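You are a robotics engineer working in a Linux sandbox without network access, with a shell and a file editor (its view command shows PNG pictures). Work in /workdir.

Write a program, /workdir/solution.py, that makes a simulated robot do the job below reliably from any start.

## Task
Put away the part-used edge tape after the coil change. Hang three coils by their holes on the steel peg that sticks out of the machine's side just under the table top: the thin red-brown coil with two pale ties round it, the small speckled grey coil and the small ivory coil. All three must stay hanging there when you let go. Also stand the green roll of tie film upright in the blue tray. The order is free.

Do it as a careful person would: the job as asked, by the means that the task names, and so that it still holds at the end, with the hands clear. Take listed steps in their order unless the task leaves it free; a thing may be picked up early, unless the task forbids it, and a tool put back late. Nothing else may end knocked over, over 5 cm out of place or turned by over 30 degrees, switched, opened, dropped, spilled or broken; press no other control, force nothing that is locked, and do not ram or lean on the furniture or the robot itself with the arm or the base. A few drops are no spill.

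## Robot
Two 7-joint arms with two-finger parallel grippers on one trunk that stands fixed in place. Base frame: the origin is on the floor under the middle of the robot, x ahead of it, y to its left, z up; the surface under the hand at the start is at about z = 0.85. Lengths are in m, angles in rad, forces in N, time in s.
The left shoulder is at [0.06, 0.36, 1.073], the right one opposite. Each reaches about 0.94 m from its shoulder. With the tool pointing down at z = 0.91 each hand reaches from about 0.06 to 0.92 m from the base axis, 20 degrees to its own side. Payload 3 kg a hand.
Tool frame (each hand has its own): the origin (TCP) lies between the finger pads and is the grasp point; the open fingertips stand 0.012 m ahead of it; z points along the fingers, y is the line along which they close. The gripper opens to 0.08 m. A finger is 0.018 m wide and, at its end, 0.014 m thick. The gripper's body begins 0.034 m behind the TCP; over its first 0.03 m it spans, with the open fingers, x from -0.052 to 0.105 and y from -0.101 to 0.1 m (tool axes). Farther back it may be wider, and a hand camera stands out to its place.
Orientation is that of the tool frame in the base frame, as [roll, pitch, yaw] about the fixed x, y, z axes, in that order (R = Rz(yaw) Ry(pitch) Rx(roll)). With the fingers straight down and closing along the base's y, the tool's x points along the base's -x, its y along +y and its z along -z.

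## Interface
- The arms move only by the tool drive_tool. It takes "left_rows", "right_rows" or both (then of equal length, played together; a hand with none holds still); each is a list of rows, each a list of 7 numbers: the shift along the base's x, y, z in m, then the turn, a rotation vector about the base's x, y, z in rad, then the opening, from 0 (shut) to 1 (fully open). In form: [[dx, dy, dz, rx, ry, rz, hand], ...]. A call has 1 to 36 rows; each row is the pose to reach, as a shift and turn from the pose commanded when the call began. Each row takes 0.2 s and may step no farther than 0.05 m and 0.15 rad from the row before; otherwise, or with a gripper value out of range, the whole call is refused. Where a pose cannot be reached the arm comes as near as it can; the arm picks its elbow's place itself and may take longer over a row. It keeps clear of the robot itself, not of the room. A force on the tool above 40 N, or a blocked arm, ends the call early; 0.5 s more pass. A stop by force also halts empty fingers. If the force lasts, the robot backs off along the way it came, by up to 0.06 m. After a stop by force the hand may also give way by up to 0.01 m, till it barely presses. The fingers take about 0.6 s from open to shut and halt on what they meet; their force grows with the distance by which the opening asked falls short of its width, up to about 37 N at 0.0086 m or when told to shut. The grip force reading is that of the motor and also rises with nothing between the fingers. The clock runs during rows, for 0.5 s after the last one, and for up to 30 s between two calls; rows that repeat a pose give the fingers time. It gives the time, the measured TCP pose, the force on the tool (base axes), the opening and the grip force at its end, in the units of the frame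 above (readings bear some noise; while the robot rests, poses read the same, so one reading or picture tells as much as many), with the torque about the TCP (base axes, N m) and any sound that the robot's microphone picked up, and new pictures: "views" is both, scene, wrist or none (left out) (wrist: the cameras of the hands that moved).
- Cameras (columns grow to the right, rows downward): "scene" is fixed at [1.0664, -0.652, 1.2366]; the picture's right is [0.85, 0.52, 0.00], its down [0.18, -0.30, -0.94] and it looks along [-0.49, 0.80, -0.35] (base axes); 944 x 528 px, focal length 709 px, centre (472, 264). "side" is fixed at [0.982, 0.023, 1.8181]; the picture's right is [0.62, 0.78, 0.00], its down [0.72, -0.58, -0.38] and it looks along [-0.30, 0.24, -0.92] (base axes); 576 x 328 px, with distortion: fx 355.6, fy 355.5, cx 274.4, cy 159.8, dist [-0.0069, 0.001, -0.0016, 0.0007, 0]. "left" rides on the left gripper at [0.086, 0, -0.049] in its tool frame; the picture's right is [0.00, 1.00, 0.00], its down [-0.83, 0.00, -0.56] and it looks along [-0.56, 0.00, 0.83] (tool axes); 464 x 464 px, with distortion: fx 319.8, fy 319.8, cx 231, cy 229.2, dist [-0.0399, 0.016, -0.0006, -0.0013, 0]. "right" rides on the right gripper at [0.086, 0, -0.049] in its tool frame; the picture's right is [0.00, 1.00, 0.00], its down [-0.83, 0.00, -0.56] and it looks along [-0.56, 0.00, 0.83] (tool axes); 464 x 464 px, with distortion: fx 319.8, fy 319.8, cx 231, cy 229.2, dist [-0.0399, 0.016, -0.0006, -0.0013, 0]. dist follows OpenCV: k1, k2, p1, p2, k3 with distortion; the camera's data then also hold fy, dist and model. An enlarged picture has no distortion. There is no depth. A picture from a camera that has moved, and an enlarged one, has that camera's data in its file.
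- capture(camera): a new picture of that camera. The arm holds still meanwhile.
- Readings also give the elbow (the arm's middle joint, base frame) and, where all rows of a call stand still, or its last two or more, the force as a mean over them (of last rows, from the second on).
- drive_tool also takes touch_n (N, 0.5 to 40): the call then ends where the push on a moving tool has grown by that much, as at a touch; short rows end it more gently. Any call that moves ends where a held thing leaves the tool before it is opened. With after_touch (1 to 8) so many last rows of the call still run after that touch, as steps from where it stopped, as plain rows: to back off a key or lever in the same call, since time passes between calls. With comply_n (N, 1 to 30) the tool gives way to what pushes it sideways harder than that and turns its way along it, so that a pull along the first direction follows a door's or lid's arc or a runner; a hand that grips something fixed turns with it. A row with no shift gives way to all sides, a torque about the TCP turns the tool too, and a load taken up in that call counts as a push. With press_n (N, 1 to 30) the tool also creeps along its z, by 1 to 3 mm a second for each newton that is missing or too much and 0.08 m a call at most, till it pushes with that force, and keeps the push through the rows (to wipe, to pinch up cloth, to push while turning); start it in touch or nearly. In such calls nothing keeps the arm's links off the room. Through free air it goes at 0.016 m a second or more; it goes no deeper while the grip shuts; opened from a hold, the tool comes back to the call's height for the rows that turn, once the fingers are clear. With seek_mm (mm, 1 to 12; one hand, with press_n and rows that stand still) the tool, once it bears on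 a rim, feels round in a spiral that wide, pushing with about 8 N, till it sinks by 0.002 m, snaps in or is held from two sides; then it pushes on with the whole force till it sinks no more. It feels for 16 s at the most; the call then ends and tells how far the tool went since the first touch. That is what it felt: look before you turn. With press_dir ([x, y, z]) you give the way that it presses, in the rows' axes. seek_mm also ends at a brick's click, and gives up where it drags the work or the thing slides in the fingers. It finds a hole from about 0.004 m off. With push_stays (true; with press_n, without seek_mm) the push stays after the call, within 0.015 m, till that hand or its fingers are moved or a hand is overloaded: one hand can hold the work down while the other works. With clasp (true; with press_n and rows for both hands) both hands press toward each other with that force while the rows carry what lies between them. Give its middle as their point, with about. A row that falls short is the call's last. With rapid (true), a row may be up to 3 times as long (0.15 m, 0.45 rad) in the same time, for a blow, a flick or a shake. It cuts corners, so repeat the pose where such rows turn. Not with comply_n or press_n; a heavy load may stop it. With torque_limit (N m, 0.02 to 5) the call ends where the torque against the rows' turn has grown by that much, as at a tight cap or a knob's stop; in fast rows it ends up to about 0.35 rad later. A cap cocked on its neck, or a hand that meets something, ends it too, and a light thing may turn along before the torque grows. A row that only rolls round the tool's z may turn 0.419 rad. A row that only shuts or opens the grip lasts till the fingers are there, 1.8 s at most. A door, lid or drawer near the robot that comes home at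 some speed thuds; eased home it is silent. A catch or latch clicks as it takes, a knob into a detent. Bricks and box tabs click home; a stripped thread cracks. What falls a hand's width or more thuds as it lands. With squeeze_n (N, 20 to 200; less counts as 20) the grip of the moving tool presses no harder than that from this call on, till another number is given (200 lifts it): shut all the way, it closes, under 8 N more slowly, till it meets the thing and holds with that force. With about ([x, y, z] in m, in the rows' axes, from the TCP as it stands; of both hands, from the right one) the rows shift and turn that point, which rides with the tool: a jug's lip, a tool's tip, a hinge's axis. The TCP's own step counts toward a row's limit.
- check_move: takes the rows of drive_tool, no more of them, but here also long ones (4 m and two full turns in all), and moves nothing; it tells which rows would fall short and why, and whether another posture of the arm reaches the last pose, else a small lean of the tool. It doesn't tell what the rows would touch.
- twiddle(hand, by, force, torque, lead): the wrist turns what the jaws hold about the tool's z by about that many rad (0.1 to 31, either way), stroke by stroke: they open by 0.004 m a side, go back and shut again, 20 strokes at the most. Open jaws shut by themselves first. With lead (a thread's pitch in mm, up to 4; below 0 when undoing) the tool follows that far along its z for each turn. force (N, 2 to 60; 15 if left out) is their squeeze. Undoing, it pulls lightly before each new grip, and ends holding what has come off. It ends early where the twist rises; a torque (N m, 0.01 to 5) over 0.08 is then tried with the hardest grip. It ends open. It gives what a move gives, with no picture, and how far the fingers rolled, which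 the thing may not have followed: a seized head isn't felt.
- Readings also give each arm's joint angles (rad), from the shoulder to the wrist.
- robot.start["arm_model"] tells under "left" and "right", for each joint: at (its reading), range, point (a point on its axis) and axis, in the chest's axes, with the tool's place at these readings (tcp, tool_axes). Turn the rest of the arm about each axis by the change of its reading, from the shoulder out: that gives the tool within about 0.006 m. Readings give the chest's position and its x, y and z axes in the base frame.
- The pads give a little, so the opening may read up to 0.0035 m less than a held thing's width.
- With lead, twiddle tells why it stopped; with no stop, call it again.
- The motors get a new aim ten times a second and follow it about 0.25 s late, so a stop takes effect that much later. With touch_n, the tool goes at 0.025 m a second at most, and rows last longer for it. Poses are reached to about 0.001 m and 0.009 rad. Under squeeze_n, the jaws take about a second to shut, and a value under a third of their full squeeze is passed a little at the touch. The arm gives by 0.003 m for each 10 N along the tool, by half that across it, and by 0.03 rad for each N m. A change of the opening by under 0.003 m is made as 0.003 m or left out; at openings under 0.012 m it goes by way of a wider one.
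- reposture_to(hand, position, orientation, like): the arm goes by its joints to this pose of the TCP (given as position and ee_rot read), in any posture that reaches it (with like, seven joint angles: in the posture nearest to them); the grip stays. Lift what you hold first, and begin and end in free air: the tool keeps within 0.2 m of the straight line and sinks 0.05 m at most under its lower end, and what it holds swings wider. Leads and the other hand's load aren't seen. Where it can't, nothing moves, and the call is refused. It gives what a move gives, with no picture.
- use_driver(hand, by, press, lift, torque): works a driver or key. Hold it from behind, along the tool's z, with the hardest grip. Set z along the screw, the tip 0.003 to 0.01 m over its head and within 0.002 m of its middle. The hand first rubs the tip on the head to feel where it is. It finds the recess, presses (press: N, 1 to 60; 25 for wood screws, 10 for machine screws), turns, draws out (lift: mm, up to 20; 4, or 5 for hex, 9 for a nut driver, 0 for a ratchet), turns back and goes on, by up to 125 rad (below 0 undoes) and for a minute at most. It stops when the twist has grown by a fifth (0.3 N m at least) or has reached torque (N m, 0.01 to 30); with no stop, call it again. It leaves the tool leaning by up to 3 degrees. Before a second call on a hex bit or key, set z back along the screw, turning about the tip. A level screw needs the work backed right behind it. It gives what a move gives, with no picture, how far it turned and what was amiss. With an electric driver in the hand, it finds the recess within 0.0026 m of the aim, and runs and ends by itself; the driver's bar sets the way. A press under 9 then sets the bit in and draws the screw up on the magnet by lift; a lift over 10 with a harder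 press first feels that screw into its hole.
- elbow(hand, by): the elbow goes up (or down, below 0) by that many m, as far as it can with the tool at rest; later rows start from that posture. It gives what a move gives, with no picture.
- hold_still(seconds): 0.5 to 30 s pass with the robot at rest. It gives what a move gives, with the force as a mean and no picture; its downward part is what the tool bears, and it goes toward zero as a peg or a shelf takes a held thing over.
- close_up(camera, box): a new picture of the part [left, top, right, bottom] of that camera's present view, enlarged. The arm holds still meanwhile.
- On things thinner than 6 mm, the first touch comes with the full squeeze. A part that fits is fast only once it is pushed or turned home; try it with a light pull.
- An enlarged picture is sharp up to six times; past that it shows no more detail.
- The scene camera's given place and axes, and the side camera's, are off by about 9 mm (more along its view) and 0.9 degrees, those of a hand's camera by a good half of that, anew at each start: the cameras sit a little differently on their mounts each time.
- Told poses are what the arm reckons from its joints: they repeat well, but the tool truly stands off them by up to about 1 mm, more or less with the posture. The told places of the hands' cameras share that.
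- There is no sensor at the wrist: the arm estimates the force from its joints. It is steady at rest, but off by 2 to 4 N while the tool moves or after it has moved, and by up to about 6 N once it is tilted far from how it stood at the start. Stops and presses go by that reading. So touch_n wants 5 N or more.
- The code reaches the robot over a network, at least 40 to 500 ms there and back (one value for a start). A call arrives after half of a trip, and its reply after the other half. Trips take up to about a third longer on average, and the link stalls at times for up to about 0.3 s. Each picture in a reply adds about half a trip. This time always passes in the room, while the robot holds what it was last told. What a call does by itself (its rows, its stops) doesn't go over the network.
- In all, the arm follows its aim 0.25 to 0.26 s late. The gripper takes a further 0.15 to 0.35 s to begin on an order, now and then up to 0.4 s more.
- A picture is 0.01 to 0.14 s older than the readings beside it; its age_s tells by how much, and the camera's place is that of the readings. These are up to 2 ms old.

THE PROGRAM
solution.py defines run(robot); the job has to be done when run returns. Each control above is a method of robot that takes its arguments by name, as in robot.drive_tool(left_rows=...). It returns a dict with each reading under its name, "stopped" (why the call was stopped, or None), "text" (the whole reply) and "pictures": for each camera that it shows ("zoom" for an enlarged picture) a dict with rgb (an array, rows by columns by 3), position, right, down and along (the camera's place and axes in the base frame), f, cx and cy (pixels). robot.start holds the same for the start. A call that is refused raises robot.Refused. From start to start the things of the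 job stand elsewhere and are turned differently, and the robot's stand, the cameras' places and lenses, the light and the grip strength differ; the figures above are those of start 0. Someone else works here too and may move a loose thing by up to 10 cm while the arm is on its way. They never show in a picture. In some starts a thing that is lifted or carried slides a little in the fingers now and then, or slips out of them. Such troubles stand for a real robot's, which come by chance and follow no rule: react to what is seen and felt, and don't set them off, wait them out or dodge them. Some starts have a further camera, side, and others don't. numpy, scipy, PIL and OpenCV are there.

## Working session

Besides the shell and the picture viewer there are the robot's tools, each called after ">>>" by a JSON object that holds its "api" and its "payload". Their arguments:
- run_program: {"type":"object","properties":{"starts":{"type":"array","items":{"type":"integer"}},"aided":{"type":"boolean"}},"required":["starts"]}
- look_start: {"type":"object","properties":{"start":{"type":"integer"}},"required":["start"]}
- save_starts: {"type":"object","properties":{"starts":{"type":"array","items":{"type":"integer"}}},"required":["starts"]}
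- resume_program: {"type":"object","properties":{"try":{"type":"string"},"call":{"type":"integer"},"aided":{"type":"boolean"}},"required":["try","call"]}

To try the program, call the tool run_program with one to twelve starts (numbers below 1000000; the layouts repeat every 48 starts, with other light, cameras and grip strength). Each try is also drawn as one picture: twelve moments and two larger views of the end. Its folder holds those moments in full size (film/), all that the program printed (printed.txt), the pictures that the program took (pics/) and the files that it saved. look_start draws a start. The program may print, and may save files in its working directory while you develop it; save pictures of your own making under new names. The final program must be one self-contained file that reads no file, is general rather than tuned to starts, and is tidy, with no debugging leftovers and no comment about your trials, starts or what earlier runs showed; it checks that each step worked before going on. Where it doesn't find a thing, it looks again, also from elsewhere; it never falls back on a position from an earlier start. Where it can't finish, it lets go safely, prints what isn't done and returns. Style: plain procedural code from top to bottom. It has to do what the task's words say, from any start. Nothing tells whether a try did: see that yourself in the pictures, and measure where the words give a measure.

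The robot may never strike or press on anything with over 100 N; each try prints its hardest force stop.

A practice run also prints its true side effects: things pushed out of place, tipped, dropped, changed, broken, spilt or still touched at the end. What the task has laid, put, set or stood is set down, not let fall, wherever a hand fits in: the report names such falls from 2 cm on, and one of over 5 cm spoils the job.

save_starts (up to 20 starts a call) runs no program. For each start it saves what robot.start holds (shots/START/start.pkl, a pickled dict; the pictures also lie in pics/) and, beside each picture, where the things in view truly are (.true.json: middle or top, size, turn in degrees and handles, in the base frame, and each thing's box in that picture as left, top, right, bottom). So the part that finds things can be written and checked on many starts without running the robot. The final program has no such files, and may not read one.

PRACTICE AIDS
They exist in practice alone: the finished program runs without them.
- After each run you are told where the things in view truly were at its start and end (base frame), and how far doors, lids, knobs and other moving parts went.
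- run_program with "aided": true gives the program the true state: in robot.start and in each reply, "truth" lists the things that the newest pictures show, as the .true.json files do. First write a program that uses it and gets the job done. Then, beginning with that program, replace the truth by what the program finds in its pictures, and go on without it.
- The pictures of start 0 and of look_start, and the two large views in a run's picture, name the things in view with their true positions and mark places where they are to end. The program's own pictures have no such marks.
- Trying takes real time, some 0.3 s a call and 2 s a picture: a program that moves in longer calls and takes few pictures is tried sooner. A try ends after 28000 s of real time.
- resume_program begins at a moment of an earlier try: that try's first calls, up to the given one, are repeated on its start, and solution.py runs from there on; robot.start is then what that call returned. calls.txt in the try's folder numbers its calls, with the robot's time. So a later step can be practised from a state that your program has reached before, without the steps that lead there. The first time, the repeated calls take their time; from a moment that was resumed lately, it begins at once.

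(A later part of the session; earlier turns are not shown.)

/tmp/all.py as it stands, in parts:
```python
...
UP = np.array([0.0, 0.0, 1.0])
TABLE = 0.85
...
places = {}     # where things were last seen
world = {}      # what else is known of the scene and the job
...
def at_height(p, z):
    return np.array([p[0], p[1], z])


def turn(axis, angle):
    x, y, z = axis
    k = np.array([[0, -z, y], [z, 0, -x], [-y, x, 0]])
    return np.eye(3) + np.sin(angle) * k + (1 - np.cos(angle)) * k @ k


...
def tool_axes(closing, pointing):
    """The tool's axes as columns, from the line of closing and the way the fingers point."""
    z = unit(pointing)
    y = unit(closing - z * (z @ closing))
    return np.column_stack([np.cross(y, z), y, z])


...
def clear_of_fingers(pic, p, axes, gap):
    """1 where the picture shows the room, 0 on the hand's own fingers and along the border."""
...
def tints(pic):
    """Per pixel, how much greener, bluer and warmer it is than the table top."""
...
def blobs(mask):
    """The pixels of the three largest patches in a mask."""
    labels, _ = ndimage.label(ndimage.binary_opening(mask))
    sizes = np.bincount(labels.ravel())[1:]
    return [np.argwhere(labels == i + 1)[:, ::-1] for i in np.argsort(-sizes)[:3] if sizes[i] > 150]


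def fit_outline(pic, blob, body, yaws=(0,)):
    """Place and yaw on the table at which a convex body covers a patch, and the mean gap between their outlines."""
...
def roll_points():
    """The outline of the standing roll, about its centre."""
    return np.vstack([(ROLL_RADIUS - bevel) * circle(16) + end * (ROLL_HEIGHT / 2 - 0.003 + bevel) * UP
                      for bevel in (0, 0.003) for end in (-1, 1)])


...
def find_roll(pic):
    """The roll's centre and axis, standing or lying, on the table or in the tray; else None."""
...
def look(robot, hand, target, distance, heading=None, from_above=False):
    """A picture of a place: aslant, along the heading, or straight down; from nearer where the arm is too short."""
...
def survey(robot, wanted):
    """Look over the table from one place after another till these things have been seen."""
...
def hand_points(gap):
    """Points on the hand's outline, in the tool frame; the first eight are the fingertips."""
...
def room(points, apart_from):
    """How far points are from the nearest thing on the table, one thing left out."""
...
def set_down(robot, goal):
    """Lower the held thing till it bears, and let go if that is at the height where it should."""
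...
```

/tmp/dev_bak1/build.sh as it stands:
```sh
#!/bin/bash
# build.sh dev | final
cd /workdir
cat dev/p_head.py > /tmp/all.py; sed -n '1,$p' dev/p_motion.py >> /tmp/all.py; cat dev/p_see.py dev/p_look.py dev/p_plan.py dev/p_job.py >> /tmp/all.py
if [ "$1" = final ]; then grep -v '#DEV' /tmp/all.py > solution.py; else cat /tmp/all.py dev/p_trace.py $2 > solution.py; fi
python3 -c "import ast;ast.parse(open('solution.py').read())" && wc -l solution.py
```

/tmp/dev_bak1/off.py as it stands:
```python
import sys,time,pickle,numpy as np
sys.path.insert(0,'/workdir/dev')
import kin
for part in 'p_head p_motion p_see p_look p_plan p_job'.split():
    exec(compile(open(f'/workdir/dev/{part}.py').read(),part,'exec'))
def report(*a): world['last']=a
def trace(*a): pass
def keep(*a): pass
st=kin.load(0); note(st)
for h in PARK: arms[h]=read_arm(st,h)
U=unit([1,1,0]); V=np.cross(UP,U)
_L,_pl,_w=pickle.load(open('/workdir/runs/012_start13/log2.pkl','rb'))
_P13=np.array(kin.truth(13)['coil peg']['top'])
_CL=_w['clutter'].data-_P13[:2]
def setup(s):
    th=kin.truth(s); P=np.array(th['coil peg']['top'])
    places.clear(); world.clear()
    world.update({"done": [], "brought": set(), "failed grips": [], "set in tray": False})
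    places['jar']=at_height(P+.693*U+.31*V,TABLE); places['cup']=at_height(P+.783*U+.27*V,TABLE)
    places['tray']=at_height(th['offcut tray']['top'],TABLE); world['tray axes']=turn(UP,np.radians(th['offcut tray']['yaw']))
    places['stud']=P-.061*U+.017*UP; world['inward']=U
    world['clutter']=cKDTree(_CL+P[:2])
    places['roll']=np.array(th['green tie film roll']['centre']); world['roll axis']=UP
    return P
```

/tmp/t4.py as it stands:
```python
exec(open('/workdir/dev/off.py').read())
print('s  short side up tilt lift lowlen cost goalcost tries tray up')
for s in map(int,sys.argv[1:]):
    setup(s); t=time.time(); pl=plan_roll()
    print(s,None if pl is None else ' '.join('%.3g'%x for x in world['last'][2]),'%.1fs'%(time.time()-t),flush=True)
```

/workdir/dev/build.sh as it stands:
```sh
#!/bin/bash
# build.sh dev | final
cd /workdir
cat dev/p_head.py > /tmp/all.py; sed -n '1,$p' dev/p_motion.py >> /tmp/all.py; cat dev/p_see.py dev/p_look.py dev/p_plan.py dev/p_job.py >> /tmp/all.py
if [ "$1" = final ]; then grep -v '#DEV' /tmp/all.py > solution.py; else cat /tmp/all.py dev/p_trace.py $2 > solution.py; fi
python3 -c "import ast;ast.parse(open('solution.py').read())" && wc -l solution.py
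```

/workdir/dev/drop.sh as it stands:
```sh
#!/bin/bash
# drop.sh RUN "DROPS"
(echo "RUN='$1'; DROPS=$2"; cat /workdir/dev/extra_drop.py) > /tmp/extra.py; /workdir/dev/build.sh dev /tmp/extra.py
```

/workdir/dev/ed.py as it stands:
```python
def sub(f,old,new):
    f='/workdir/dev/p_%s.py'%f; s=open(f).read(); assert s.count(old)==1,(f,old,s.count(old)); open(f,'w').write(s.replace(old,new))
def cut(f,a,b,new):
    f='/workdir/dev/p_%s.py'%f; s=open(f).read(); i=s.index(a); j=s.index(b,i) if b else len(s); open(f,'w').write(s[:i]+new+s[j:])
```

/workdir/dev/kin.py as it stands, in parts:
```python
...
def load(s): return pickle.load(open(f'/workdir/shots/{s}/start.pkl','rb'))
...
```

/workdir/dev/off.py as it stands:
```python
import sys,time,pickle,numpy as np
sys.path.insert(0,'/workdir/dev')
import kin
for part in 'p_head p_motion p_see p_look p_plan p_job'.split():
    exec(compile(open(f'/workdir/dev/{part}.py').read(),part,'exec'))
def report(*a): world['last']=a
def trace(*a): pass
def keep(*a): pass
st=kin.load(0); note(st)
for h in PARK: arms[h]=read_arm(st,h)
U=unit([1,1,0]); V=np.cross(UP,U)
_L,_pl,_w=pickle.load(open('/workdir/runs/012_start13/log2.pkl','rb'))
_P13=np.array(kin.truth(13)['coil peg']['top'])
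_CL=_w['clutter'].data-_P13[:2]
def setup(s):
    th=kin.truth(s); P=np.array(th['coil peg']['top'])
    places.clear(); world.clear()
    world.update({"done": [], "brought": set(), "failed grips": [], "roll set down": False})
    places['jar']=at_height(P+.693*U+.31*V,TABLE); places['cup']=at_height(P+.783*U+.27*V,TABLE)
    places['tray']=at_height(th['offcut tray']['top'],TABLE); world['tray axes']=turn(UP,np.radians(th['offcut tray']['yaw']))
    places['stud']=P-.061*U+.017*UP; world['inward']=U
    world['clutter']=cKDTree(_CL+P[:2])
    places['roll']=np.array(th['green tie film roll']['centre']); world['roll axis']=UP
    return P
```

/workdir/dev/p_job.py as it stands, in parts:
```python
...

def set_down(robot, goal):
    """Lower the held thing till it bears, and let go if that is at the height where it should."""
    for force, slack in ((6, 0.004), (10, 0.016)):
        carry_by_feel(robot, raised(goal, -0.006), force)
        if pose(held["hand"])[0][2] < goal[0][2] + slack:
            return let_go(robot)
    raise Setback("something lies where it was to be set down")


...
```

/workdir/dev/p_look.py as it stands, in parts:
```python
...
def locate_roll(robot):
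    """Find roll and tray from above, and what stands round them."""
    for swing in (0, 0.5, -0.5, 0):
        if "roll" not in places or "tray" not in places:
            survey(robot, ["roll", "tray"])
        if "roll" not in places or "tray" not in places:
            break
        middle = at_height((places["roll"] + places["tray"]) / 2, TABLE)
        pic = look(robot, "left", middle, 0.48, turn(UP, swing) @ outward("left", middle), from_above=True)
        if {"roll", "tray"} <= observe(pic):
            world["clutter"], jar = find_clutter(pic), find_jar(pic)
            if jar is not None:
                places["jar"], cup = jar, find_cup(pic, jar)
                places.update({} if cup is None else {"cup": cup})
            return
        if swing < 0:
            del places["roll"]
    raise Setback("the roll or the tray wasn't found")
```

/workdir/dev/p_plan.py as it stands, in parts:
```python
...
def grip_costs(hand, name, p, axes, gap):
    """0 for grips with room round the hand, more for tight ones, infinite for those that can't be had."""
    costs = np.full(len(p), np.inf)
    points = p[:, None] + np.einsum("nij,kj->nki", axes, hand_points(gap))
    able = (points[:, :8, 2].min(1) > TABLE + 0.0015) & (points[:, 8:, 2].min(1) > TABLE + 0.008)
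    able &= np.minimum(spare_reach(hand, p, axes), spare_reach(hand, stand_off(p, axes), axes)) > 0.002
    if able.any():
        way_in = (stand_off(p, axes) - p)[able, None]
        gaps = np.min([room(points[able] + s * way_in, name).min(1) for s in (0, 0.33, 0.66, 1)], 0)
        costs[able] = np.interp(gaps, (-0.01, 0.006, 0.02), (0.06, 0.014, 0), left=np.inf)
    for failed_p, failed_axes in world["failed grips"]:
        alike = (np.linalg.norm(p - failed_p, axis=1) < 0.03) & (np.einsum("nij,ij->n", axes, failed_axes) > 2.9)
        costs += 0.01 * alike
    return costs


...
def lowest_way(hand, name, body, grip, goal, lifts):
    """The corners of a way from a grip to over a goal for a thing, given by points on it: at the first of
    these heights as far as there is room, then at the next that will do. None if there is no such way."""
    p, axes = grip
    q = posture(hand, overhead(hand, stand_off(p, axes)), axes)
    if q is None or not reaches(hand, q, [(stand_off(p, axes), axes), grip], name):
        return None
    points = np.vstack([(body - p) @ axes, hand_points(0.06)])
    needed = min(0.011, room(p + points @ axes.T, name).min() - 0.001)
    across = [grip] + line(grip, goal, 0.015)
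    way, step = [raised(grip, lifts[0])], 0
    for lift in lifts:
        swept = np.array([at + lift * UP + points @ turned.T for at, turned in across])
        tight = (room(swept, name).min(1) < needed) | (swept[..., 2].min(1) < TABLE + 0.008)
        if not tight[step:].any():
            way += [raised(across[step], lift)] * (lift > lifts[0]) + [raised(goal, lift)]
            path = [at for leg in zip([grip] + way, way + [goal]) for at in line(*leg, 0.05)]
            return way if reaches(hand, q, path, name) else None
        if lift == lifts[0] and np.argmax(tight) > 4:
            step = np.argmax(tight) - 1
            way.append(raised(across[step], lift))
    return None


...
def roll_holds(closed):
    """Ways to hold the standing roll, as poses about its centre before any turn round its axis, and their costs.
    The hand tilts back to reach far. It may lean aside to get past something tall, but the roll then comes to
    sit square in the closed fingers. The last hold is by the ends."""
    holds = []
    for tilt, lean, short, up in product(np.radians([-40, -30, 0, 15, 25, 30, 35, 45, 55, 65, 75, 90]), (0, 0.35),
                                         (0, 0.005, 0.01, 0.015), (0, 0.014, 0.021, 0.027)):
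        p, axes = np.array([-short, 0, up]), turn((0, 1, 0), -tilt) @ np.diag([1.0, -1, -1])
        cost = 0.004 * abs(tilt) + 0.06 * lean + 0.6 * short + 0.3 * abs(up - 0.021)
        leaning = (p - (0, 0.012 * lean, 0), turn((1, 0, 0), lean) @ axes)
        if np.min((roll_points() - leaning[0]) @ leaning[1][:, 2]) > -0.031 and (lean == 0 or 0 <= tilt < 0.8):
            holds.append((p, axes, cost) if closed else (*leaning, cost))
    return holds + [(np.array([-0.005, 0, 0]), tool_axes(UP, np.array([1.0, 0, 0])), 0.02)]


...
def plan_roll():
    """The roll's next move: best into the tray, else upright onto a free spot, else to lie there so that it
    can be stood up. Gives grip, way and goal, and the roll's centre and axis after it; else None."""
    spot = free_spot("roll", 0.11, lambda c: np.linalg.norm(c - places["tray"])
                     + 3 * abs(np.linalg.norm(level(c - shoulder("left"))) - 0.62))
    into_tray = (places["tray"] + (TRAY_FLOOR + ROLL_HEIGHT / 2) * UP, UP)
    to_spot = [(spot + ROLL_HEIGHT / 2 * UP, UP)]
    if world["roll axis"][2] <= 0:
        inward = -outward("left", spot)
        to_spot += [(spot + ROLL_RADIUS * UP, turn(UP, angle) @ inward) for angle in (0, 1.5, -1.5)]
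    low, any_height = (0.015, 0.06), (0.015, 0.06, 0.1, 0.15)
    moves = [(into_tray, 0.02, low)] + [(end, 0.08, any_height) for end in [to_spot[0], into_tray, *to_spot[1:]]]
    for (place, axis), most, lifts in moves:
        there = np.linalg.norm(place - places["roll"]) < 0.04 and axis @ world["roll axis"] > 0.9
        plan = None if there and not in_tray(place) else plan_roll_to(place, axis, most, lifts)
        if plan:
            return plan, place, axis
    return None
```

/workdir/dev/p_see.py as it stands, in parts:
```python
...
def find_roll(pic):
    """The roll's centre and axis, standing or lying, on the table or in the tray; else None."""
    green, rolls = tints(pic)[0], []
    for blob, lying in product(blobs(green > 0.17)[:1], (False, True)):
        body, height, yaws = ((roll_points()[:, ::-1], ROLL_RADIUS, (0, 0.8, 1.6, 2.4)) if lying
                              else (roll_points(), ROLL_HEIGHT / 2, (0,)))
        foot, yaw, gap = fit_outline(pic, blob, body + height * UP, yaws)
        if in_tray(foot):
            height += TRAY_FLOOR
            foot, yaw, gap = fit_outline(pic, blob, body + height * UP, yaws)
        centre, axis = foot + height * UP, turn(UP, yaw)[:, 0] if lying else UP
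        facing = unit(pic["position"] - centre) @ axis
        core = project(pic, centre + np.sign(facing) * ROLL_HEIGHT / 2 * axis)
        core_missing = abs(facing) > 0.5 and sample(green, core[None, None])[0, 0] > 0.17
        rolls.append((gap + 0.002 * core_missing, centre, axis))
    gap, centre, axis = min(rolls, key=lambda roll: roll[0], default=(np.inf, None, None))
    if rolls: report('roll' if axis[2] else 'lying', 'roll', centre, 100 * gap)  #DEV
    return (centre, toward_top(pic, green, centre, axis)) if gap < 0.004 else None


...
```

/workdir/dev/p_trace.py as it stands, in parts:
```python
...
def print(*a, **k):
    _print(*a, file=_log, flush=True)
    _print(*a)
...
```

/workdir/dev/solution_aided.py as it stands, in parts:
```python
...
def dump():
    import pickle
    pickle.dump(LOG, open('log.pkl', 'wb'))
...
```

```bash
cd /workdir && ls runs | tail -30 && cat dev/pics.py && cat > /tmp/t7.py <<'EOF'
exec(open('/workdir/dev/off.py').read())
L,pl,w=pickle.load(open('/workdir/runs/016_start64/log2.pkl','rb'))
world['roll axis']=UP
ims=[]
for i,e in enumerate(L):
    pic=e['pic']; pic['clear']=clear_of_fingers(pic,*e['pose'],e['width'])
    g=tints(pic)[0]
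    bl=blobs(g>0.17)
    if not bl: continue
    world['last']=[0]
    r=find_roll(pic)
    b=bl[0]; vals=g[b[:,1],b[:,0]]
    t=e['known'].get('green tie film roll')
    print(i,e['tag'],e['hand'],[len(b) for b in bl],np.percentile(vals,[10,30,50,70,90]).round(2),r is not None,world['last'][:1],world['last'][2:] if len(world['last'])>1 else '', t and t.get('centre'))
    if len(ims)<4:
        x,y=b.mean(0).astype(int); x=np.clip(x,60,400); y=np.clip(y,60,400)
        a=pic['rgb'][y-60:y+60,x-60:x+60]; gg=np.clip(g[y-60:y+60,x-60:x+60]*255/0.8,0,255).astype(np.uint8)
        m=np.dstack([gg,gg,gg]); m[...,0][g[y-60:y+60,x-60:x+60]>0.17]=255
        ims.append(cv2.resize(np.vstack([a,m]),None,fx=2.5,fy=2.5,interpolation=cv2.INTER_NEAREST))
cv2.imwrite('/workdir/viz/a.png',np.hstack(ims)[...,::-1])
EOF
python3 /tmp/t7.py
```

```text
010_start51
011_start0
012_start1
012_start11
012_start13
012_start19
012_start21
012_start26
012_start3
012_start32
012_start35
012_start5
013_start1
013_start13
013_start14
013_start19
014_start14
015_start14
016_start50
016_start52
016_start54
016_start55
016_start56
016_start57
016_start58
016_start60
016_start63
016_start64
016_start65
016_start66
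import pickle,cv2,sys
sys.path.insert(0,'/workdir/dev')
from sheet import sheet
ims=[]
for a in sys.argv[3:]:
    run,idx=a.split(':'); L=pickle.load(open(f'/workdir/runs/{run}/log2.pkl','rb'))[0]
    for i in idx.split(','):
        e=L[int(i)]; im=e['pic']['rgb'].copy(); cv2.putText(im,f"{run[4:]} {i} {e['tag']}",(5,20),0,0.6,(255,255,0),2); ims.append(im)
sheet(ims,int(sys.argv[1]),'/workdir/viz/a.png',w=int(sys.argv[2]))
1 survey left [1911] [0.2  0.24 0.52 0.67 0.78] False ('roll',) (array([0.745, 0.469, 0.886]), np.float64(0.5459507243020577)) [0.74, 0.47, 0.886]
3 survey left [2186] [0.22 0.33 0.59 0.66 0.71] False ('roll',) (array([0.747, 0.47 , 0.886]), np.float64(0.46259697586785303)) [0.74, 0.47, 0.886]
4 survey right [2312] [0.2  0.29 0.41 0.61 0.73] False ('roll',) (array([0.744, 0.47 , 0.886]), np.float64(0.6516874184979815)) [0.74, 0.47, 0.886]
5 survey left [2084] [0.2  0.23 0.48 0.65 0.78] False ('roll',) (array([0.745, 0.471, 0.886]), np.float64(0.5215781061821887)) [0.74, 0.47, 0.886]
9 calibrate right [824] [0.23 0.5  0.63 0.66 0.68] False ('roll',) (array([0.737, 0.467, 0.886]), np.float64(inf)) [0.74, 0.47, 0.886]
17 locate_coil right [2075] [0.26 0.36 0.54 0.62 0.66] False ('roll',) (array([0.743, 0.472, 0.886]), np.float64(0.5318951158571738)) [0.74, 0.47, 0.886]
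22 locate_coil right [690] [0.22 0.28 0.33 0.57 0.66] False ('roll',) (array([0.763, 0.473, 0.886]), np.float64(inf)) [0.74, 0.47, 0.886]
26 survey left [1840] [0.19 0.25 0.55 0.67 0.77] False ('roll',) (array([0.741, 0.468, 0.886]), np.float64(0.534123592181562)) [0.74, 0.47, 0.886]
28 survey left [2420] [0.2  0.29 0.56 0.68 0.73] False ('roll',) (array([0.74 , 0.47 , 0.886]), np.float64(0.5501383499591089)) [0.74, 0.47, 0.886]
29 survey right [2268] [0.21 0.29 0.43 0.64 0.75] False ('roll',) (array([0.741, 0.47 , 0.886]), np.float64(0.6951158723575297)) [0.74, 0.47, 0.886]
30 survey left [2118] [0.21 0.24 0.47 0.64 0.79] False ('roll',) (array([0.739, 0.468, 0.886]), np.float64(0.5439987791252268)) [0.74, 0.47, 0.886]
32 survey left [1863] [0.19 0.24 0.53 0.67 0.77] False ('lying',) (array([0.747, 0.468, 0.88 ]), np.float64(0.7384048023074291)) [0.74, 0.47, 0.886]
34 survey left [2483] [0.21 0.27 0.54 0.68 0.73] False ('roll',) (array([0.741, 0.47 , 0.886]), np.float64(0.548574467616406)) [0.74, 0.47, 0.886]
35 survey right [2311] [0.21 0.29 0.42 0.63 0.74] False ('roll',) (array([0.741, 0.47 , 0.886]), np.float64(0.6705075491065529)) [0.74, 0.47, 0.886]
36 survey left [2138] [0.21 0.25 0.47 0.65 0.79] False ('lying',) (array([0.746, 0.467, 0.88 ]), np.float64(0.7155744012656398)) [0.74, 0.47, 0.886]
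```

View /workdir/viz/a.png

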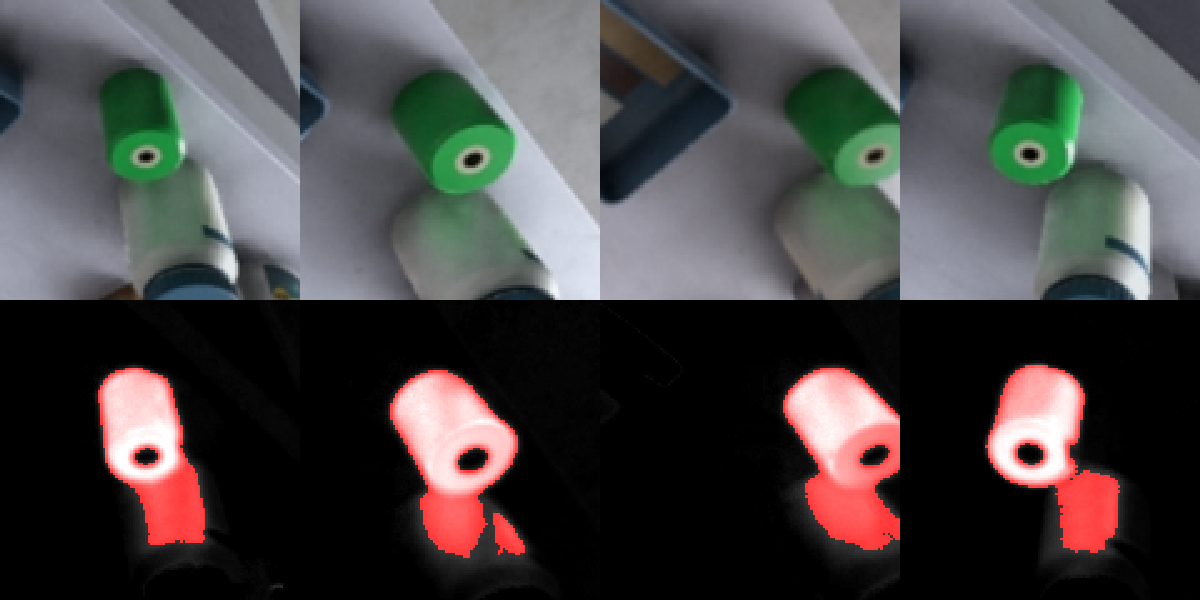

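```bash
cd /workdir && cat > /tmp/t8.py <<'EOF'
exec(open('/workdir/dev/off.py').read())
import glob
world['roll axis']=UP
res=[]
TH=(0.17,0.24,0.31,0.38)
for d in sorted(glob.glob('/workdir/runs/01[1-6]*'))[int(sys.argv[1])::2]:
    try: L,pl,w=pickle.load(open(d+'/log2.pkl','rb'))
    except Exception as ex: continue
    for i,e in enumerate(L):
        t=e['known'].get('green tie film roll')
        if not t or e['tag'] not in('locate_roll','approach','survey') or e['hand']!='left': continue
        c=np.array(t['centre'])
        if abs(c[2]-.886)>.002 and abs(c[2]-.891)>.002: continue
        pic=e['pic']; pic['clear']=clear_of_fingers(pic,*e['pose'],e['width'])
        g=tints(pic)[0]; row=[]
        for th in TH:
            b=blobs(g>th)[:1]
            if not b: row.append((np.nan,np.nan)); continue
            foot,yaw,gap=fit_outline(pic,b[0],roll_points()+(c[2]-TABLE)*UP)
            row.append((1000*gap,1000*np.linalg.norm((foot-c)[:2])))
        b=blobs(g>.17)[:1]
        if b: res.append((d[-11:],i,e['tag'],row,np.percentile(g[b[0][:,1],b[0][:,0]],[50,80])))
pickle.dump(res,open('/tmp/res%s.pkl'%sys.argv[1],'wb'))
EOF
(python3 /tmp/t8.py 0 & python3 /tmp/t8.py 1; wait); python3 - <<'EOF'
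import pickle,numpy as np
res=pickle.load(open('/tmp/res0.pkl','rb'))+pickle.load(open('/tmp/res1.pkl','rb'))
for tag in ('survey','locate_roll','approach'):
    A=np.array([r[3] for r in res if r[2]==tag]); ok=np.isfinite(A[:,0,0]); A=A[ok]
    print(tag,len(A))
    for k in range(4): print('  th',k,'gap',np.nanpercentile(np.where(np.isfinite(A[:,k,0]),A[:,k,0],99),[50,90,100]).round(1),'err',np.nanpercentile(A[:,k,1],[50,90,100]).round(1))
    b=np.argmin(np.where(np.isfinite(A[:,:,0]),A[:,:,0],99),1); B=A[np.arange(len(A)),b]
    print('  best',np.bincount(b),'gap',np.percentile(B[:,0],[50,90,100]).round(1),'err',np.percentile(B[:,1],[50,90,100]).round(1))
print(np.percentile([r[4][1] for r in res],[0,5,50,95,100]).round(2))
for r in res:
    if r[3][0][0]>2.5 and np.isfinite(r[3][0][0]): print(r[0],r[1],r[2],np.round(r[3],1).tolist())
EOF
```

```text
survey 42
  th 0 gap [1.4 5.5 6.4] err [ 7.8 16.4 85.4]
  th 1 gap [1.2 3.6 4.3] err [ 6.9 12.7 18.5]
  th 2 gap [1.2 2.9 3.7] err [ 7.6 13.8 20. ]
  th 3 gap [1.6 3.3 4.5] err [ 7.3 15.2 24.1]
  best [13 11 13  5] gap [0.9 1.4 3.4] err [ 7.  12.4 18.5]
locate_roll 78
  th 0 gap [1.  2.2 6.6] err [ 2.2  3.6 15.8]
  th 1 gap [1.3 1.8 6.4] err [ 1.8  3.5 15.9]
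  th 2 gap [1.3 2.3 6.2] err [ 1.5  3.2 14.5]
  th 3 gap [1.5 3.2 6. ] err [ 1.3  2.5 12.5]
  best [27 16  6 29] gap [0.7 0.9 6. ] err [ 1.7  3.5 12.5]
approach 42
  th 0 gap [0.6 1.1 6. ] err [ 2.4  3.5 20.9]
  th 1 gap [0.4 0.8 6.1] err [ 2.4  3.5 23.5]
  th 2 gap [0.4 1.3 6.1] err [ 2.3  3.7 26.4]
  th 3 gap [0.6 2.4 6.5] err [ 2.2  3.8 37. ]
  best [ 8 11 14  9] gap [0.3 0.8 6. ] err [ 2.4  3.8 20.9]
[0.51 0.62 0.73 0.83 0.85]
012_start19 1 survey [[2.6, 8.8], [1.4, 8.5], [0.9, 9.4], [1.0, 10.1]]
012_start26 22 approach [[2.9, 2.8], [0.8, 2.4], [0.9, 2.0], [1.1, 2.1]]
016_start64 1 survey [[5.5, 5.3], [3.9, 6.1], [1.0, 8.6], [1.2, 8.2]]
016_start64 3 survey [[4.6, 6.6], [4.2, 7.7], [3.5, 9.8], [1.4, 9.2]]
016_start64 5 survey [[5.2, 4.9], [0.6, 6.5], [0.6, 6.7], [1.4, 6.4]]
016_start64 26 survey [[5.3, 2.3], [3.5, 2.2], [1.3, 4.6], [0.9, 4.5]]
016_start64 28 survey [[5.5, 0.6], [4.3, 1.5], [3.4, 3.4], [1.2, 3.9]]
016_start64 30 survey [[5.4, 2.4], [0.9, 1.3], [0.6, 1.6], [1.0, 1.9]]
016_start64 32 survey [[6.3, 85.4], [3.6, 2.3], [1.0, 4.3], [1.0, 4.2]]
016_start64 34 survey [[5.5, 0.9], [4.3, 1.6], [2.9, 4.5], [1.1, 4.1]]
016_start64 36 survey [[6.4, 71.2], [1.0, 1.9], [0.7, 1.7], [0.9, 2.2]]
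016_start54 1 survey [[4.2, 17.1], [3.4, 18.5], [3.7, 20.0], [3.8, 20.8]]
016_start58 41 locate_roll [[6.6, 15.8], [6.4, 15.9], [6.2, 14.5], [6.0, 12.5]]
016_start58 42 approach [[6.0, 20.9], [6.1, 23.5], [6.1, 26.4], [6.5, 37.0]]
```

```bash
cd /workdir && python3 - <<'EOF'
exec(open('dev/ed.py').read())
sub('see','''    """The roll's centre and axis, standing or lying, on the table or in the tray; else None."""
    green, rolls = tints(pic)[0], []
    for blob, lying in product(blobs(green > 0.17)[:1], (False, True)):
''','''    """The roll's centre and axis, standing or lying, on the table or in the tray; else None.
    Glare pales the roll and white things beside it take on its colour, so several shades of green are tried."""
    green, rolls = tints(pic)[0], []
    patches = [blob for shade in (0.17, 0.26, 0.36) for blob in blobs(green > shade)[:1]]
    for blob, lying in product(patches, (False, True)):
''')
EOF
cat > /tmp/t9.py <<'EOF'
exec(open('/workdir/dev/off.py').read())
import glob
reps=[]
def report(*a): reps.append(a)
n=0;t0=time.time()
for d in sorted(glob.glob('/workdir/runs/01[1-9]*'))[int(sys.argv[1])::2]:
    try: L,pl,w=pickle.load(open(d+'/log2.pkl','rb'))
    except Exception as ex: continue
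    for i,e in enumerate(L):
        t=e['known'].get('green tie film roll')
        if not t or e['tag'] not in('locate_roll','approach','survey') or e['hand']!='left': continue
        places.clear(); world['roll axis']=UP
        tr=e['known'].get('offcut tray')
        if tr: places['tray']=at_height(tr['top'],TABLE); world['tray axes']=turn(UP,np.radians(tr['yaw']))
        c=np.array(t['centre'])
        pic=e['pic']; pic['clear']=clear_of_fingers(pic,*e['pose'],e['width']); reps.clear()
        r=find_roll(pic); n+=1
        if not reps: continue
        err=1000*np.linalg.norm(reps[0][2]-c)
        if r is None or r[1][2]<1 or err>(20 if e['tag']=='survey' else 5) or abs(c[2]-.8885)>.003:
            print(d[-11:],i,e['tag'],reps[0][0],'gap %.2f err %.0f z %.3f'%(reps[0][3],err,c[2]),None if r is None else r[1].round(2),t.get('tilt',''))
print(n,(time.time()-t0)/n)
EOF
(python3 /tmp/t9.py 0 >/tmp/o0 & python3 /tmp/t9.py 1 >/tmp/o1; wait); cat /tmp/o0 /tmp/o1
```

```text
012_start19 23 locate_roll lying gap 0.05 err 2 z 0.879 [-0.86  0.51  0.  ] 90
012_start19 24 approach lying gap 0.04 err 1 z 0.879 [ 0.87 -0.5  -0.  ] 90
012_start19 25 locate_roll roll gap 0.04 err 443 z 0.879 [-0. -0. -1.] 90
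012_start19 26 approach roll gap 0.05 err 444 z 0.879 [-0. -0. -1.] 90
012_start19 27 locate_roll roll gap 0.09 err 1 z 0.891 [-0. -0. -1.] 180
015_start14 6 locate_roll lying gap 0.06 err 2 z 0.879 [-0.97  0.23 -0.  ] 90
015_start14 7 approach lying gap 0.03 err 3 z 0.879 [ 0.96 -0.27 -0.  ] 90
015_start14 8 locate_roll lying gap 0.05 err 2 z 0.879 [-0.97  0.23 -0.  ] 90
015_start14 9 approach lying gap 0.03 err 3 z 0.879 [ 0.96 -0.27  0.  ] 90
015_start14 10 locate_roll lying gap 0.03 err 2 z 0.879 [-0.98  0.18  0.  ] 90
015_start14 11 approach lying gap 0.03 err 2 z 0.879 [ 0.98 -0.2  -0.  ] 90
015_start14 12 locate_roll lying gap 0.05 err 3 z 0.879 [0.49 0.87 0.  ] 90
015_start14 13 approach lying gap 0.03 err 3 z 0.879 [-0.48 -0.87 -0.  ] 90
110 0.39094355756586247
/012_start1 1 survey lying gap 0.28 err 6 z 0.886 [-1.    0.04 -0.  ] 0
/013_start1 1 survey lying gap 0.28 err 7 z 0.886 [-1.    0.03  0.  ] 0
014_start14 4 locate_roll lying gap 0.06 err 3 z 0.884 [ 0.98 -0.18 -0.  ] 90
014_start14 5 approach lying gap 0.02 err 4 z 0.884 [ 0.99 -0.17 -0.  ] 90
014_start14 6 locate_roll lying gap 0.05 err 3 z 0.879 [ 0.94 -0.35 -0.  ] 90
014_start14 7 approach lying gap 0.02 err 3 z 0.879 [ 0.93 -0.37  0.  ] 90
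014_start14 8 locate_roll lying gap 0.05 err 3 z 0.879 [ 0.94 -0.35 -0.  ] 90
014_start14 9 approach lying gap 0.04 err 5 z 0.879 [ 0.93 -0.38 -0.  ] 90
016_start58 29 locate_roll lying gap 0.08 err 1 z 0.884 [ 0.83 -0.56  0.  ] 90
016_start58 30 approach lying gap 0.27 err 8 z 0.884 [-0.84  0.54 -0.  ] 90
016_start58 31 locate_roll lying gap 0.09 err 2 z 0.883 [-0.99  0.12 -0.  ] 90
016_start58 32 approach lying gap 0.26 err 3 z 0.883 [-0.99  0.14 -0.  ] 90
016_start58 33 locate_roll lying gap 0.04 err 2 z 0.883 [ 1.   -0.06 -0.  ] 90
016_start58 34 approach lying gap 0.20 err 3 z 0.883 [-1.    0.06 -0.  ] 90
016_start58 35 locate_roll lying gap 0.04 err 2 z 0.883 [-1.    0.06 -0.  ] 90
016_start58 36 approach lying gap 0.24 err 3 z 0.883 [-1.    0.06 -0.  ] 90
016_start58 37 locate_roll lying gap 0.04 err 2 z 0.883 [-1.    0.07  0.  ] 90
016_start58 38 approach lying gap 0.08 err 3 z 0.883 [-1.    0.06 -0.  ] 90
016_start58 39 locate_roll roll gap 0.21 err 6 z 0.887 [-0. -0. -1.] 178
016_start58 40 approach roll gap 0.12 err 2 z 0.887 [-0. -0. -1.] 178
016_start58 41 locate_roll lying gap 0.08 err 2 z 0.885 [-0.99  0.14 -0.  ] 93
016_start58 42 approach lying gap 0.20 err 6 z 0.885 [-0.99  0.13  0.  ] 93
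016_start58 43 locate_roll roll gap 0.07 err 2 z 0.892 [0. 0. 1.] 4
109 0.4445550704221113
```

```bash
cd /workdir && grep -n "" runs/016_start58/trace.txt | sed -n '/locate_roll/,$p' | cut -c1-230 | grep -v "look>travel\|park\|rise" | head -70; cat dev/extra_drop.py
```

```text
182:PIC 25 locate_roll left
183:SEE tray tray 0.697 0.521 0.850 0.09 err -1 0 -4
184:SEE roll roll 0.880 0.565 0.886 0.06 err 2 1 0
185:SEE core core 10.817 0.00 
186:SEE jar jar 0.813 0.687 0.850 0.04 
187:SEE cup cup 0.905 0.723 0.850 0.54 
188:SEE plan roll 0.000 0.000 0.021 25.000 0.060 0.032 0.002 0.002 0.000 1.000 1.000 0.01 
189:  l t315 approach>travel p 0.811 0.533 1.060 e 0.3/0.001 q -0.06 0.58 -0.14 1.36 -0.32 0.94 -2.11 F 2 2 1 w 0.0798 g0  
190:  l t317 stand_roll>approach p 0.869 0.547 0.972 e 0.6/0.004 q -0.10 0.92 -0.13 1.01 -0.29 0.95 -2.12 F 1 1 1 w 0.0798 g0  
191:PIC 26 approach left
192:SEE roll roll 0.879 0.563 0.886 0.05 err 1 -1 0
193:SEE core core 11.089 0.00 
194:  l t321 take>feel p 0.880 0.563 0.907 e 0.4/0.002 q -0.13 1.07 -0.12 0.90 -0.29 0.90 -2.12 F 2 1 1 w 0.0798 g0  
195:  l t323 take>set_fingers p 0.880 0.563 0.907 e 0.3/0.002 q -0.13 1.07 -0.12 0.90 -0.29 0.90 -2.12 F 2 0 1 w 0.0585 g25  
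196:  l t324 carry_across>carry_to p 0.880 0.564 0.922 e 0.8/0.002 q -0.13 1.05 -0.12 0.90 -0.28 0.92 -2.12 F 3 1 -1 w 0.0585 g24  
197:  l t325 carry_across>carry_to p 0.850 0.557 0.924 e 1.4/0.004 q -0.17 0.84 -0.06 1.29 -0.33 0.67 -2.30 F 4 3 2 w 0.0590 g25  
198:  l t326 carry_across>carry_to p 0.849 0.557 0.968 e 0.4/0.002 q -0.18 0.79 -0.05 1.27 -0.32 0.75 -2.33 F 3 2 -2 w 0.0590 g25  
199:  l t329 carry_across>carry_to p 0.697 0.521 0.972 e 0.7/0.004 q -1.04 0.42 0.79 2.07 -0.12 0.40 -3.65 F 3 1 -2 w 0.0590 g26  
200:  l t332 set_down>carry_by_feel p 0.698 0.521 0.929 e 23.1/0.006 q -1.14 0.60 0.87 2.06 -0.48 0.35 -3.41 F 2 1 2 w 0.0590 g25 stopped in row 11 (left hand): the force on the tool changed by as much as was asked; the commanded 
201:  l t334 set_down>carry_by_feel p 0.697 0.521 0.929 e 23.0/0.004 q -1.14 0.59 0.87 2.06 -0.49 0.35 -3.41 F 1 1 2 w 0.0590 g25 stopped in row 3 (left hand): the force on the tool changed by as much as was asked; the commanded p
202:setback in stand_roll roll: something lies where it was to be set down
203:  l t340 put_away>recover p 0.879 0.563 0.925 e 2.6/0.005 q -0.30 1.06 0.23 0.89 -0.63 0.98 -2.02 F 0 2 4 w 0.0575 g25  
204:  l t342 recover>feel p 0.879 0.563 0.925 e 21.7/0.006 q -0.30 1.06 0.23 0.89 -0.63 0.98 -2.02 F 1 1 1 w 0.0575 g24 stopped in row 3 (left hand): the force on the tool changed by as much as was asked; the commanded pose now li
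205:  l t343 let_go>set_fingers p 0.879 0.563 0.925 e 0.7/0.000 q -0.30 1.06 0.23 0.88 -0.63 0.98 -2.02 F 2 1 1 w 0.0801 g0  
206:  l t345 recover>let_go p 0.869 0.545 0.990 e 0.7/0.000 q -0.30 0.91 0.25 0.99 -0.61 1.04 -2.01 F 1 1 -1 w 0.0801 g0  
209:PIC 27 locate_roll left
210:SEE tray tray 0.688 0.522 0.850 0.08 err -1 0 -4
211:SEE roll roll 0.882 0.564 0.886 0.06 err 2 0 0
212:SEE core core 10.868 0.00 
213:SEE jar jar 0.813 0.688 0.850 0.05 
214:SEE cup cup 0.905 0.723 0.850 0.51 
215:SEE plan roll 0.000 0.000 0.021 25.000 0.060 0.043 0.002 0.002 0.000 1.000 1.000 0.01 
216:  l t352 approach>travel p 0.813 0.532 1.060 e 0.4/0.002 q -0.06 0.59 -0.14 1.36 -0.32 0.94 -2.11 F 1 2 2 w 0.0801 g0  
217:  l t354 stand_roll>approach p 0.872 0.546 0.972 e 0.6/0.003 q -0.10 0.93 -0.13 0.99 -0.29 0.96 -2.12 F 2 2 2 w 0.0801 g0  
218:PIC 28 approach left
219:SEE roll roll 0.881 0.562 0.886 0.05 err 1 -2 0
220:SEE core core 11.152 0.00 
221:  l t358 take>feel p 0.881 0.562 0.907 e 0.4/0.001 q -0.13 1.08 -0.12 0.90 -0.29 0.90 -2.12 F 2 1 2 w 0.0801 g0  
222:  l t360 take>set_fingers p 0.881 0.562 0.907 e 0.5/0.002 q -0.13 1.08 -0.12 0.90 -0.29 0.90 -2.12 F 2 1 2 w 0.0575 g24  
223:  l t360 carry_across>carry_to p 0.881 0.562 0.922 e 0.6/0.000 q -0.13 1.06 -0.12 0.90 -0.29 0.92 -2.12 F 2 1 -3 w 0.0575 g24  
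224:  l t362 carry_across>carry_to p 0.840 0.555 0.923 e 0.2/0.004 q -0.19 0.81 -0.04 1.36 -0.34 0.62 -2.35 F 3 1 -2 w 0.0575 g24  
225:  l t363 carry_across>carry_to p 0.840 0.556 0.968 e 0.4/0.004 q -0.20 0.74 -0.03 1.35 -0.33 0.69 -2.38 F 2 2 -2 w 0.0575 g24  
226:  l t366 carry_across>carry_to p 0.703 0.526 0.972 e 15.8/0.104 q -0.88 0.39 0.63 2.06 -0.07 0.37 -3.57 F 3 1 -0 w 0.0268 g0 stopped in row 10 (left hand): the held thing left the tool; the commanded pose is now the measured o
227:setback in stand_roll roll: it slipped out of the fingers
228:  l t367 recover>set_fingers p 0.704 0.526 0.972 e 0.5/0.001 q -0.88 0.39 0.63 2.05 -0.07 0.37 -3.57 F 3 2 0 w 0.0798 g0  
231:PIC 29 locate_roll left
232:SEE tray tray 0.682 0.533 0.850 0.31 err -0 -0 -4
233:SEE lying roll 0.707 0.578 0.885 0.16 err -1 1 1
234:SEE jar jar 0.813 0.687 0.850 0.04 
235:SEE cup cup 0.905 0.723 0.850 0.54 
236:SEE plan roll 0.000 0.000 0.027 65.000 0.015 0.000 0.018 0.003 0.000 0.000 0.000 0.03 
237:  l t390 approach>travel p 0.667 0.605 1.060 e 0.3/0.004 q -0.58 0.24 0.12 1.86 0.47 0.88 -1.34 F 3 0 1 w 0.0798 g0  
238:  l t392 stand_roll>approach p 0.667 0.606 0.950 e 0.9/0.004 q -0.58 0.38 0.15 1.94 0.55 0.67 -1.47 F 2 0 1 w 0.0798 g0  
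239:PIC 30 approach left
240:SEE lying roll 0.715 0.574 0.885 0.27 err 7 -3 1
241:SEE core core 18.540 0.00 
242:  l t397 take>feel p 0.693 0.589 0.885 e 0.2/0.004 q -0.55 0.54 0.17 1.89 0.56 0.56 -1.48 F 3 1 1 w 0.0798 g0  
243:  l t402 take>set_fingers p 0.693 0.589 0.885 e 0.3/0.004 q -0.55 0.54 0.17 1.89 0.56 0.56 -1.48 F 2 0 1 w 0.0603 g24  
244:  l t403 carry_across>carry_to p 0.693 0.589 0.899 e 1.1/0.003 q -0.54 0.52 0.16 1.89 0.55 0.58 -1.46 F 3 1 -4 w 0.0603 g24  
245:  l t410 carry_across>carry_to p 0.697 0.301 0.894 e 0.9/0.005 q -0.25 0.81 0.48 1.36 -0.31 1.49 -2.97 F -1 1 -5 w 0.0603 g24  
246:  l t411 set_down>carry_by_feel p 0.697 0.301 0.885 e 11.2/0.002 q -0.25 0.83 0.47 1.36 -0.31 1.48 -2.97 F -1 -0 -0 w 0.0603 g24 stopped in row 4 (left hand): the force on the tool changed by as much as was asked; the commande
247:  l t413 set_down>carry_by_feel p 0.697 0.301 0.885 e 11.2/0.003 q -0.25 0.83 0.48 1.36 -0.31 1.48 -2.96 F -2 1 -0 w 0.0603 g24 stopped in row 3 (left hand): the force on the tool changed by as much as was asked; the commanded
248:  l t414 let_go>set_fingers p 0.697 0.301 0.885 e 0.0/0.000 q -0.25 0.83 0.48 1.36 -0.31 1.48 -2.96 F -2 0 -1 w 0.0801 g0  
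249:  l t416 set_down>let_go p 0.718 0.299 0.950 e 1.0/0.002 q -0.21 0.84 0.48 1.16 -0.30 1.66 -2.99 F -2 -1 -2 w 0.0801 g0  
252:PIC 31 locate_roll left
253:SEE tray tray 0.682 0.358 0.850 0.13 err -0 -0 -4
254:SEE lying roll 0.678 0.311 0.885 0.16 err -0 -1 2
255:SEE jar jar 0.813 0.688 0.850 0.06 
256:SEE cup cup 0.908 0.728 0.850 0.23 
257:SEE plan roll 0.000 0.000 0.027 65.000 0.060 0.000 0.026 0.005 5.000 0.000 1.000 0.03 

# development wrapper: only the roll, from the state of an earlier try, with drops of my own making
def run(robot):
    _, pl, w = _pickle.load(open('/workdir/runs/%s/log2.pkl' % RUN, 'rb'))
    L = _
    st = _pickle.load(open('/workdir/shots/%s/start.pkl' % RUN.split('start')[1], 'rb'))
    note(st)
    for hand in PARK:
        arms[hand] = read_arm(st, hand)
        arms[hand]['camera_shift'] = [e['shift'] for e in L if e['hand'] == hand][-1]
    note(robot.start)
    for hand in PARK:
        aim[hand], opening[hand] = pose(hand), 1.0
    world.update({"done": list(COILS), "brought": set(), "failed grips": [], "setbacks": [], "roll axis": UP, "roll set down": False, "inward": w['inward']})
    places['stud'] = pl['stud']
    begin(robot)
    global carry_across, set_down
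    real, real_set, drops = carry_across, set_down, list(DROPS)
    def dropping(robot, way):
        if not drops or not (world['roll axis'][2] > 0 and in_tray(way[-1][0])):
            return real(robot, way)
        share, tilt = drops.pop(0)
        p0, a0 = way[-2]; p1, a1 = way[-1]
        path = line(way[-2], way[-1], 0.005)
        at = min(path, key=lambda x: abs(np.linalg.norm(x[0] - p0) - share * np.linalg.norm(p1 - p0)))
        real(robot, way[:-1] + [at])
        if tilt: carry_to(robot, (at[0], turn(at[1][:, 1], tilt) @ at[1]), 0.03)
        print('DROP', share, tilt)
        set_fingers(robot, 'left', 0.08)
        held['width'] = 1
        raise Setback('dropped on purpose %d' % len(drops))
    carry_across = dropping
    for _ in range(len(DROPS) + 1):
        put_away(robot, stand_roll, 'roll')
        if not drops or 'roll' not in world['done']: break
        world['done'].remove('roll'); world['roll set down'] = False
    print('done', world['done'])
    finish(robot)
```

```bash
cd /workdir && python3 - <<'EOF'
exec(open('dev/ed.py').read())
sub('plan','''        costs[able] = np.interp(gaps, (-0.01, 0.006, 0.02), (0.06, 0.014, 0), left=np.inf)
''','''        across = np.linspace(points[able][:, [4, 6]], points[able][:, [5, 7]], 30)
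        gaps[room(across, name).min((0, 2)) < 0.0005] = -1
        costs[able] = np.interp(gaps, (-0.01, 0.006, 0.02), (0.06, 0.014, 0), left=np.inf)
''')
sub('plan','''    """0 for grips with room round the hand, more for tight ones, infinite for those that can't be had."""
''','''    """0 for grips with room round the hand, more for tight ones, infinite for those that can't be had or
    that would take in a second thing."""
''')
sub('plan','''    needed = min(0.011, room(p + points @ axes.T, name).min() - 0.001)
''','''    needed = np.clip(room(p + points @ axes.T, name).min() - 0.001, 0.004, 0.011)
''')
sub('plan','''The last hold is by the ends."""''','''The last holds are by the ends."""''')
sub('plan','''    return holds + [(np.array([-0.005, 0, 0]), tool_axes(UP, np.array([1.0, 0, 0])), 0.02)]
''','''    by_ends = tool_axes(UP, np.array([1.0, 0, 0]))
    return holds + [(np.array([-short, 0, 0]), by_ends, 0.017 + 0.6 * short) for short in (0.005, 0.025)]
''')
sub('plan','''    low, any_height = (0.015, 0.06), (0.015, 0.06, 0.1, 0.15)
''','''    low, any_height = (0.015, 0.075), (0.015, 0.075, 0.11, 0.15)
''')
sub('job','''def set_down(robot, goal):
    """Lower the held thing till it bears, and let go if that is at the height where it should."""
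    for force, slack in ((6, 0.004), (10, 0.016)):
''','''def set_down(robot, goal, slide):
    """Lower the held thing till it bears, and let go if that is at the height where it should, given that
    it may have slid so far in the fingers."""
    for force, slack in ((6, 0.004), (10, slide)):
''')
sub('job','''    set_down(robot, goal)
    places[name] = spot''','''    set_down(robot, goal, 0.016)
    places[name] = spot''')
sub('job','''    set_down(robot, goal)
    places[name], world["roll axis"]''','''    set_down(robot, goal, 0.03)
    places[name], world["roll axis"]''')
cut('look','''    for swing in (0, 0.5, -0.5, 0):
        if "roll" not in places''','''        pic = look(robot, "left", middle''','''    for swing in (0, 0.5, -0.5, 0):
        if swing == 0 and not {"roll", "tray"} <= set(places):
            survey(robot, ["roll", "tray"])
        known = [places[name] for name in ("roll", "tray") if name in places]
        if not known:
            break
        middle = at_height(np.mean(known, 0), TABLE)
''')
sub('look','''            del places["roll"]
''','''            places.pop("roll", None)
''')
EOF
python3 - <<'EOF'
exec(open('/workdir/dev/off.py').read())
print(hand_points(0.08)[:8])
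EOF
(python3 /tmp/t4.py $(seq 0 17) >/tmp/o0 & python3 /tmp/t4.py $(seq 18 35) >/tmp/o1; wait); cat /tmp/o0 /tmp/o1; cat /tmp/t6.py
```

```text
[[-0.009 -0.04   0.012]
 [-0.009  0.04   0.012]
 [ 0.009 -0.04   0.012]
 [ 0.009  0.04   0.012]
 [-0.009 -0.054  0.012]
 [-0.009  0.054  0.012]
 [ 0.009 -0.054  0.012]
 [ 0.009  0.054  0.012]]
s  short side up tilt lift lowlen cost goalcost tries tray up
0 0 0 0.021 30 0.075 0.0217 0.00127 0.00112 0 1 1 1.6s
1 -0.005 0 0.027 65 0.015 0 0.00781 0.00667 3 0 1 3.0s
2 0 0 0.021 15 0.075 0.0448 0.00126 0.00206 3 1 1 1.8s
3 -0.015 0 0.021 45 0.075 0.0729 0.00835 0.0111 0 1 1 1.5s
4 0 0 0.021 15 0.075 0.032 0.000708 0.00059 0 1 1 1.4s
5 0 0 0.021 25 0.075 0 0.00196 0.00103 0 1 1 1.7s
6 -0.01 0 0.027 35 0.075 0.0799 0.00625 0.0056 0 1 1 1.3s
7 0 0 0.021 25 0.075 0 0.00229 0.000917 0 1 1 1.5s
8 -0.005 0 0.027 35 0.075 0.0785 0.00738 0.00507 0 1 1 1.6s
9 0 0 0.021 25 0.075 0.0531 0.00244 0.00287 0 1 1 1.6s
10 0 0 0.021 25 0.075 0.0317 0.00231 0.00185 0 1 1 1.7s
11 -0.015 0 0.021 45 0.075 0.182 0.00773 0.0108 0 1 1 1.6s
12 0 0 0.021 25 0.075 0.138 0.00182 0.00136 0 1 1 1.6s
13 0 -0.0042 0.021 39.7 0.075 0 0.0222 0.0118 29 0 1 3.1s
14 -0.01 0 0.027 35 0.075 0.0825 0.00538 0.00577 0 1 1 1.3s
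15 0 0 0.021 25 0.075 0.127 0.00149 0.00104 0 1 1 1.6s
16 0 0 0.021 0 0.075 0.0414 0.000203 1.85e-05 0 1 1 2.1s
17 0 0 0.027 45 0.075 0.204 0.00268 0.011 0 1 1 1.3s
s  short side up tilt lift lowlen cost goalcost tries tray up
18 0 0 0.021 25 0.075 0 0.00257 0.00225 0 1 1 2.0s
19 0 0 0.021 30 0.075 0.0535 0.00583 0.00107 3 1 1 1.6s
20 0 0 0.021 15 0.075 0.148 0.00164 0.00158 0 1 1 1.7s
21 -0.01 0 0.027 35 0.075 0.128 0.00771 0.00706 0 1 1 1.6s
22 0 0 0.027 35 0.075 0.197 0.00254 0.00219 0 1 1 1.5s
23 0 0 0.021 0 0.075 0.0264 0.00096 0.00124 0 1 1 2.1s
24 0 0 0.021 15 0.075 0 0.00169 0.00159 0 1 1 1.5s
25 0 0 0.021 30 0.075 0.111 0.00177 0.00293 6 1 1 1.6s
26 -0.01 0 0.027 35 0.075 0.0778 0.00672 0.00711 0 1 1 1.6s
27 0 0 0.027 0 0.075 0 0.00462 0.00154 9 1 1 2.1s
28 0 0 0.021 30 0.075 0.0543 0.00301 0.00211 0 1 1 2.2s
29 0 0 0.027 35 0.075 0.048 0.00232 0.00217 0 1 1 1.8s
30 0 0 0.021 25 0.075 0.0968 0.00168 0.00167 4 1 1 1.8s
31 0 0 0.021 30 0.075 0.191 0.0017 0.00137 0 1 1 1.5s
32 0 0 0.027 55 0.075 0.0213 0.00385 0.0151 0 1 1 1.5s
33 0 0 0.021 30 0.075 0.107 0.00252 0.00124 0 1 1 1.6s
34 0 0 0.021 30 0.075 0.0574 0.00172 0.00222 0 1 1 1.2s
35 0 0 0.027 15 0.075 0 0.011 0.00185 13 1 1 1.9s
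exec(open('/workdir/dev/off.py').read())
rng=np.random.default_rng(int(sys.argv[1])); res=[]
for k in range(70):
    s=rng.integers(36); P=setup(s); c0=places['roll'].copy()
    for _ in range(100):
        a=rng.uniform(0,6.28); c=c0+rng.uniform(.05,.1)*np.array([np.cos(a),np.sin(a),0])
        pts=at_height(c,TABLE+.01)+.03*circle(12)
        if room(pts,'roll').min()>.01 and not in_tray(c) and (c-P)@V<.38 and (c-P)@U<.76: break
    places['roll']=c; pl=plan_roll()
    r=np.linalg.norm(level(c-shoulder('left')))
    if pl is None or world['last'][3]>.035: print(s,'r %.3f u %.3f v %.3f'%(r,(c-P)@U,(c-P)@V),'NONE' if pl is None else 'cost %.3f'%world['last'][3],flush=True)
    res.append((r,pl is not None))
res=np.array(res); print('ok',res[:,1].mean(),'max r ok',res[res[:,1]>0,0].max())
```

```bash
cd /workdir && dev/drop.sh 013_start14 "[(0.8,0),(1.0,0.7),(0.7,-0.3)]"
```

```text
1384 solution.py
```

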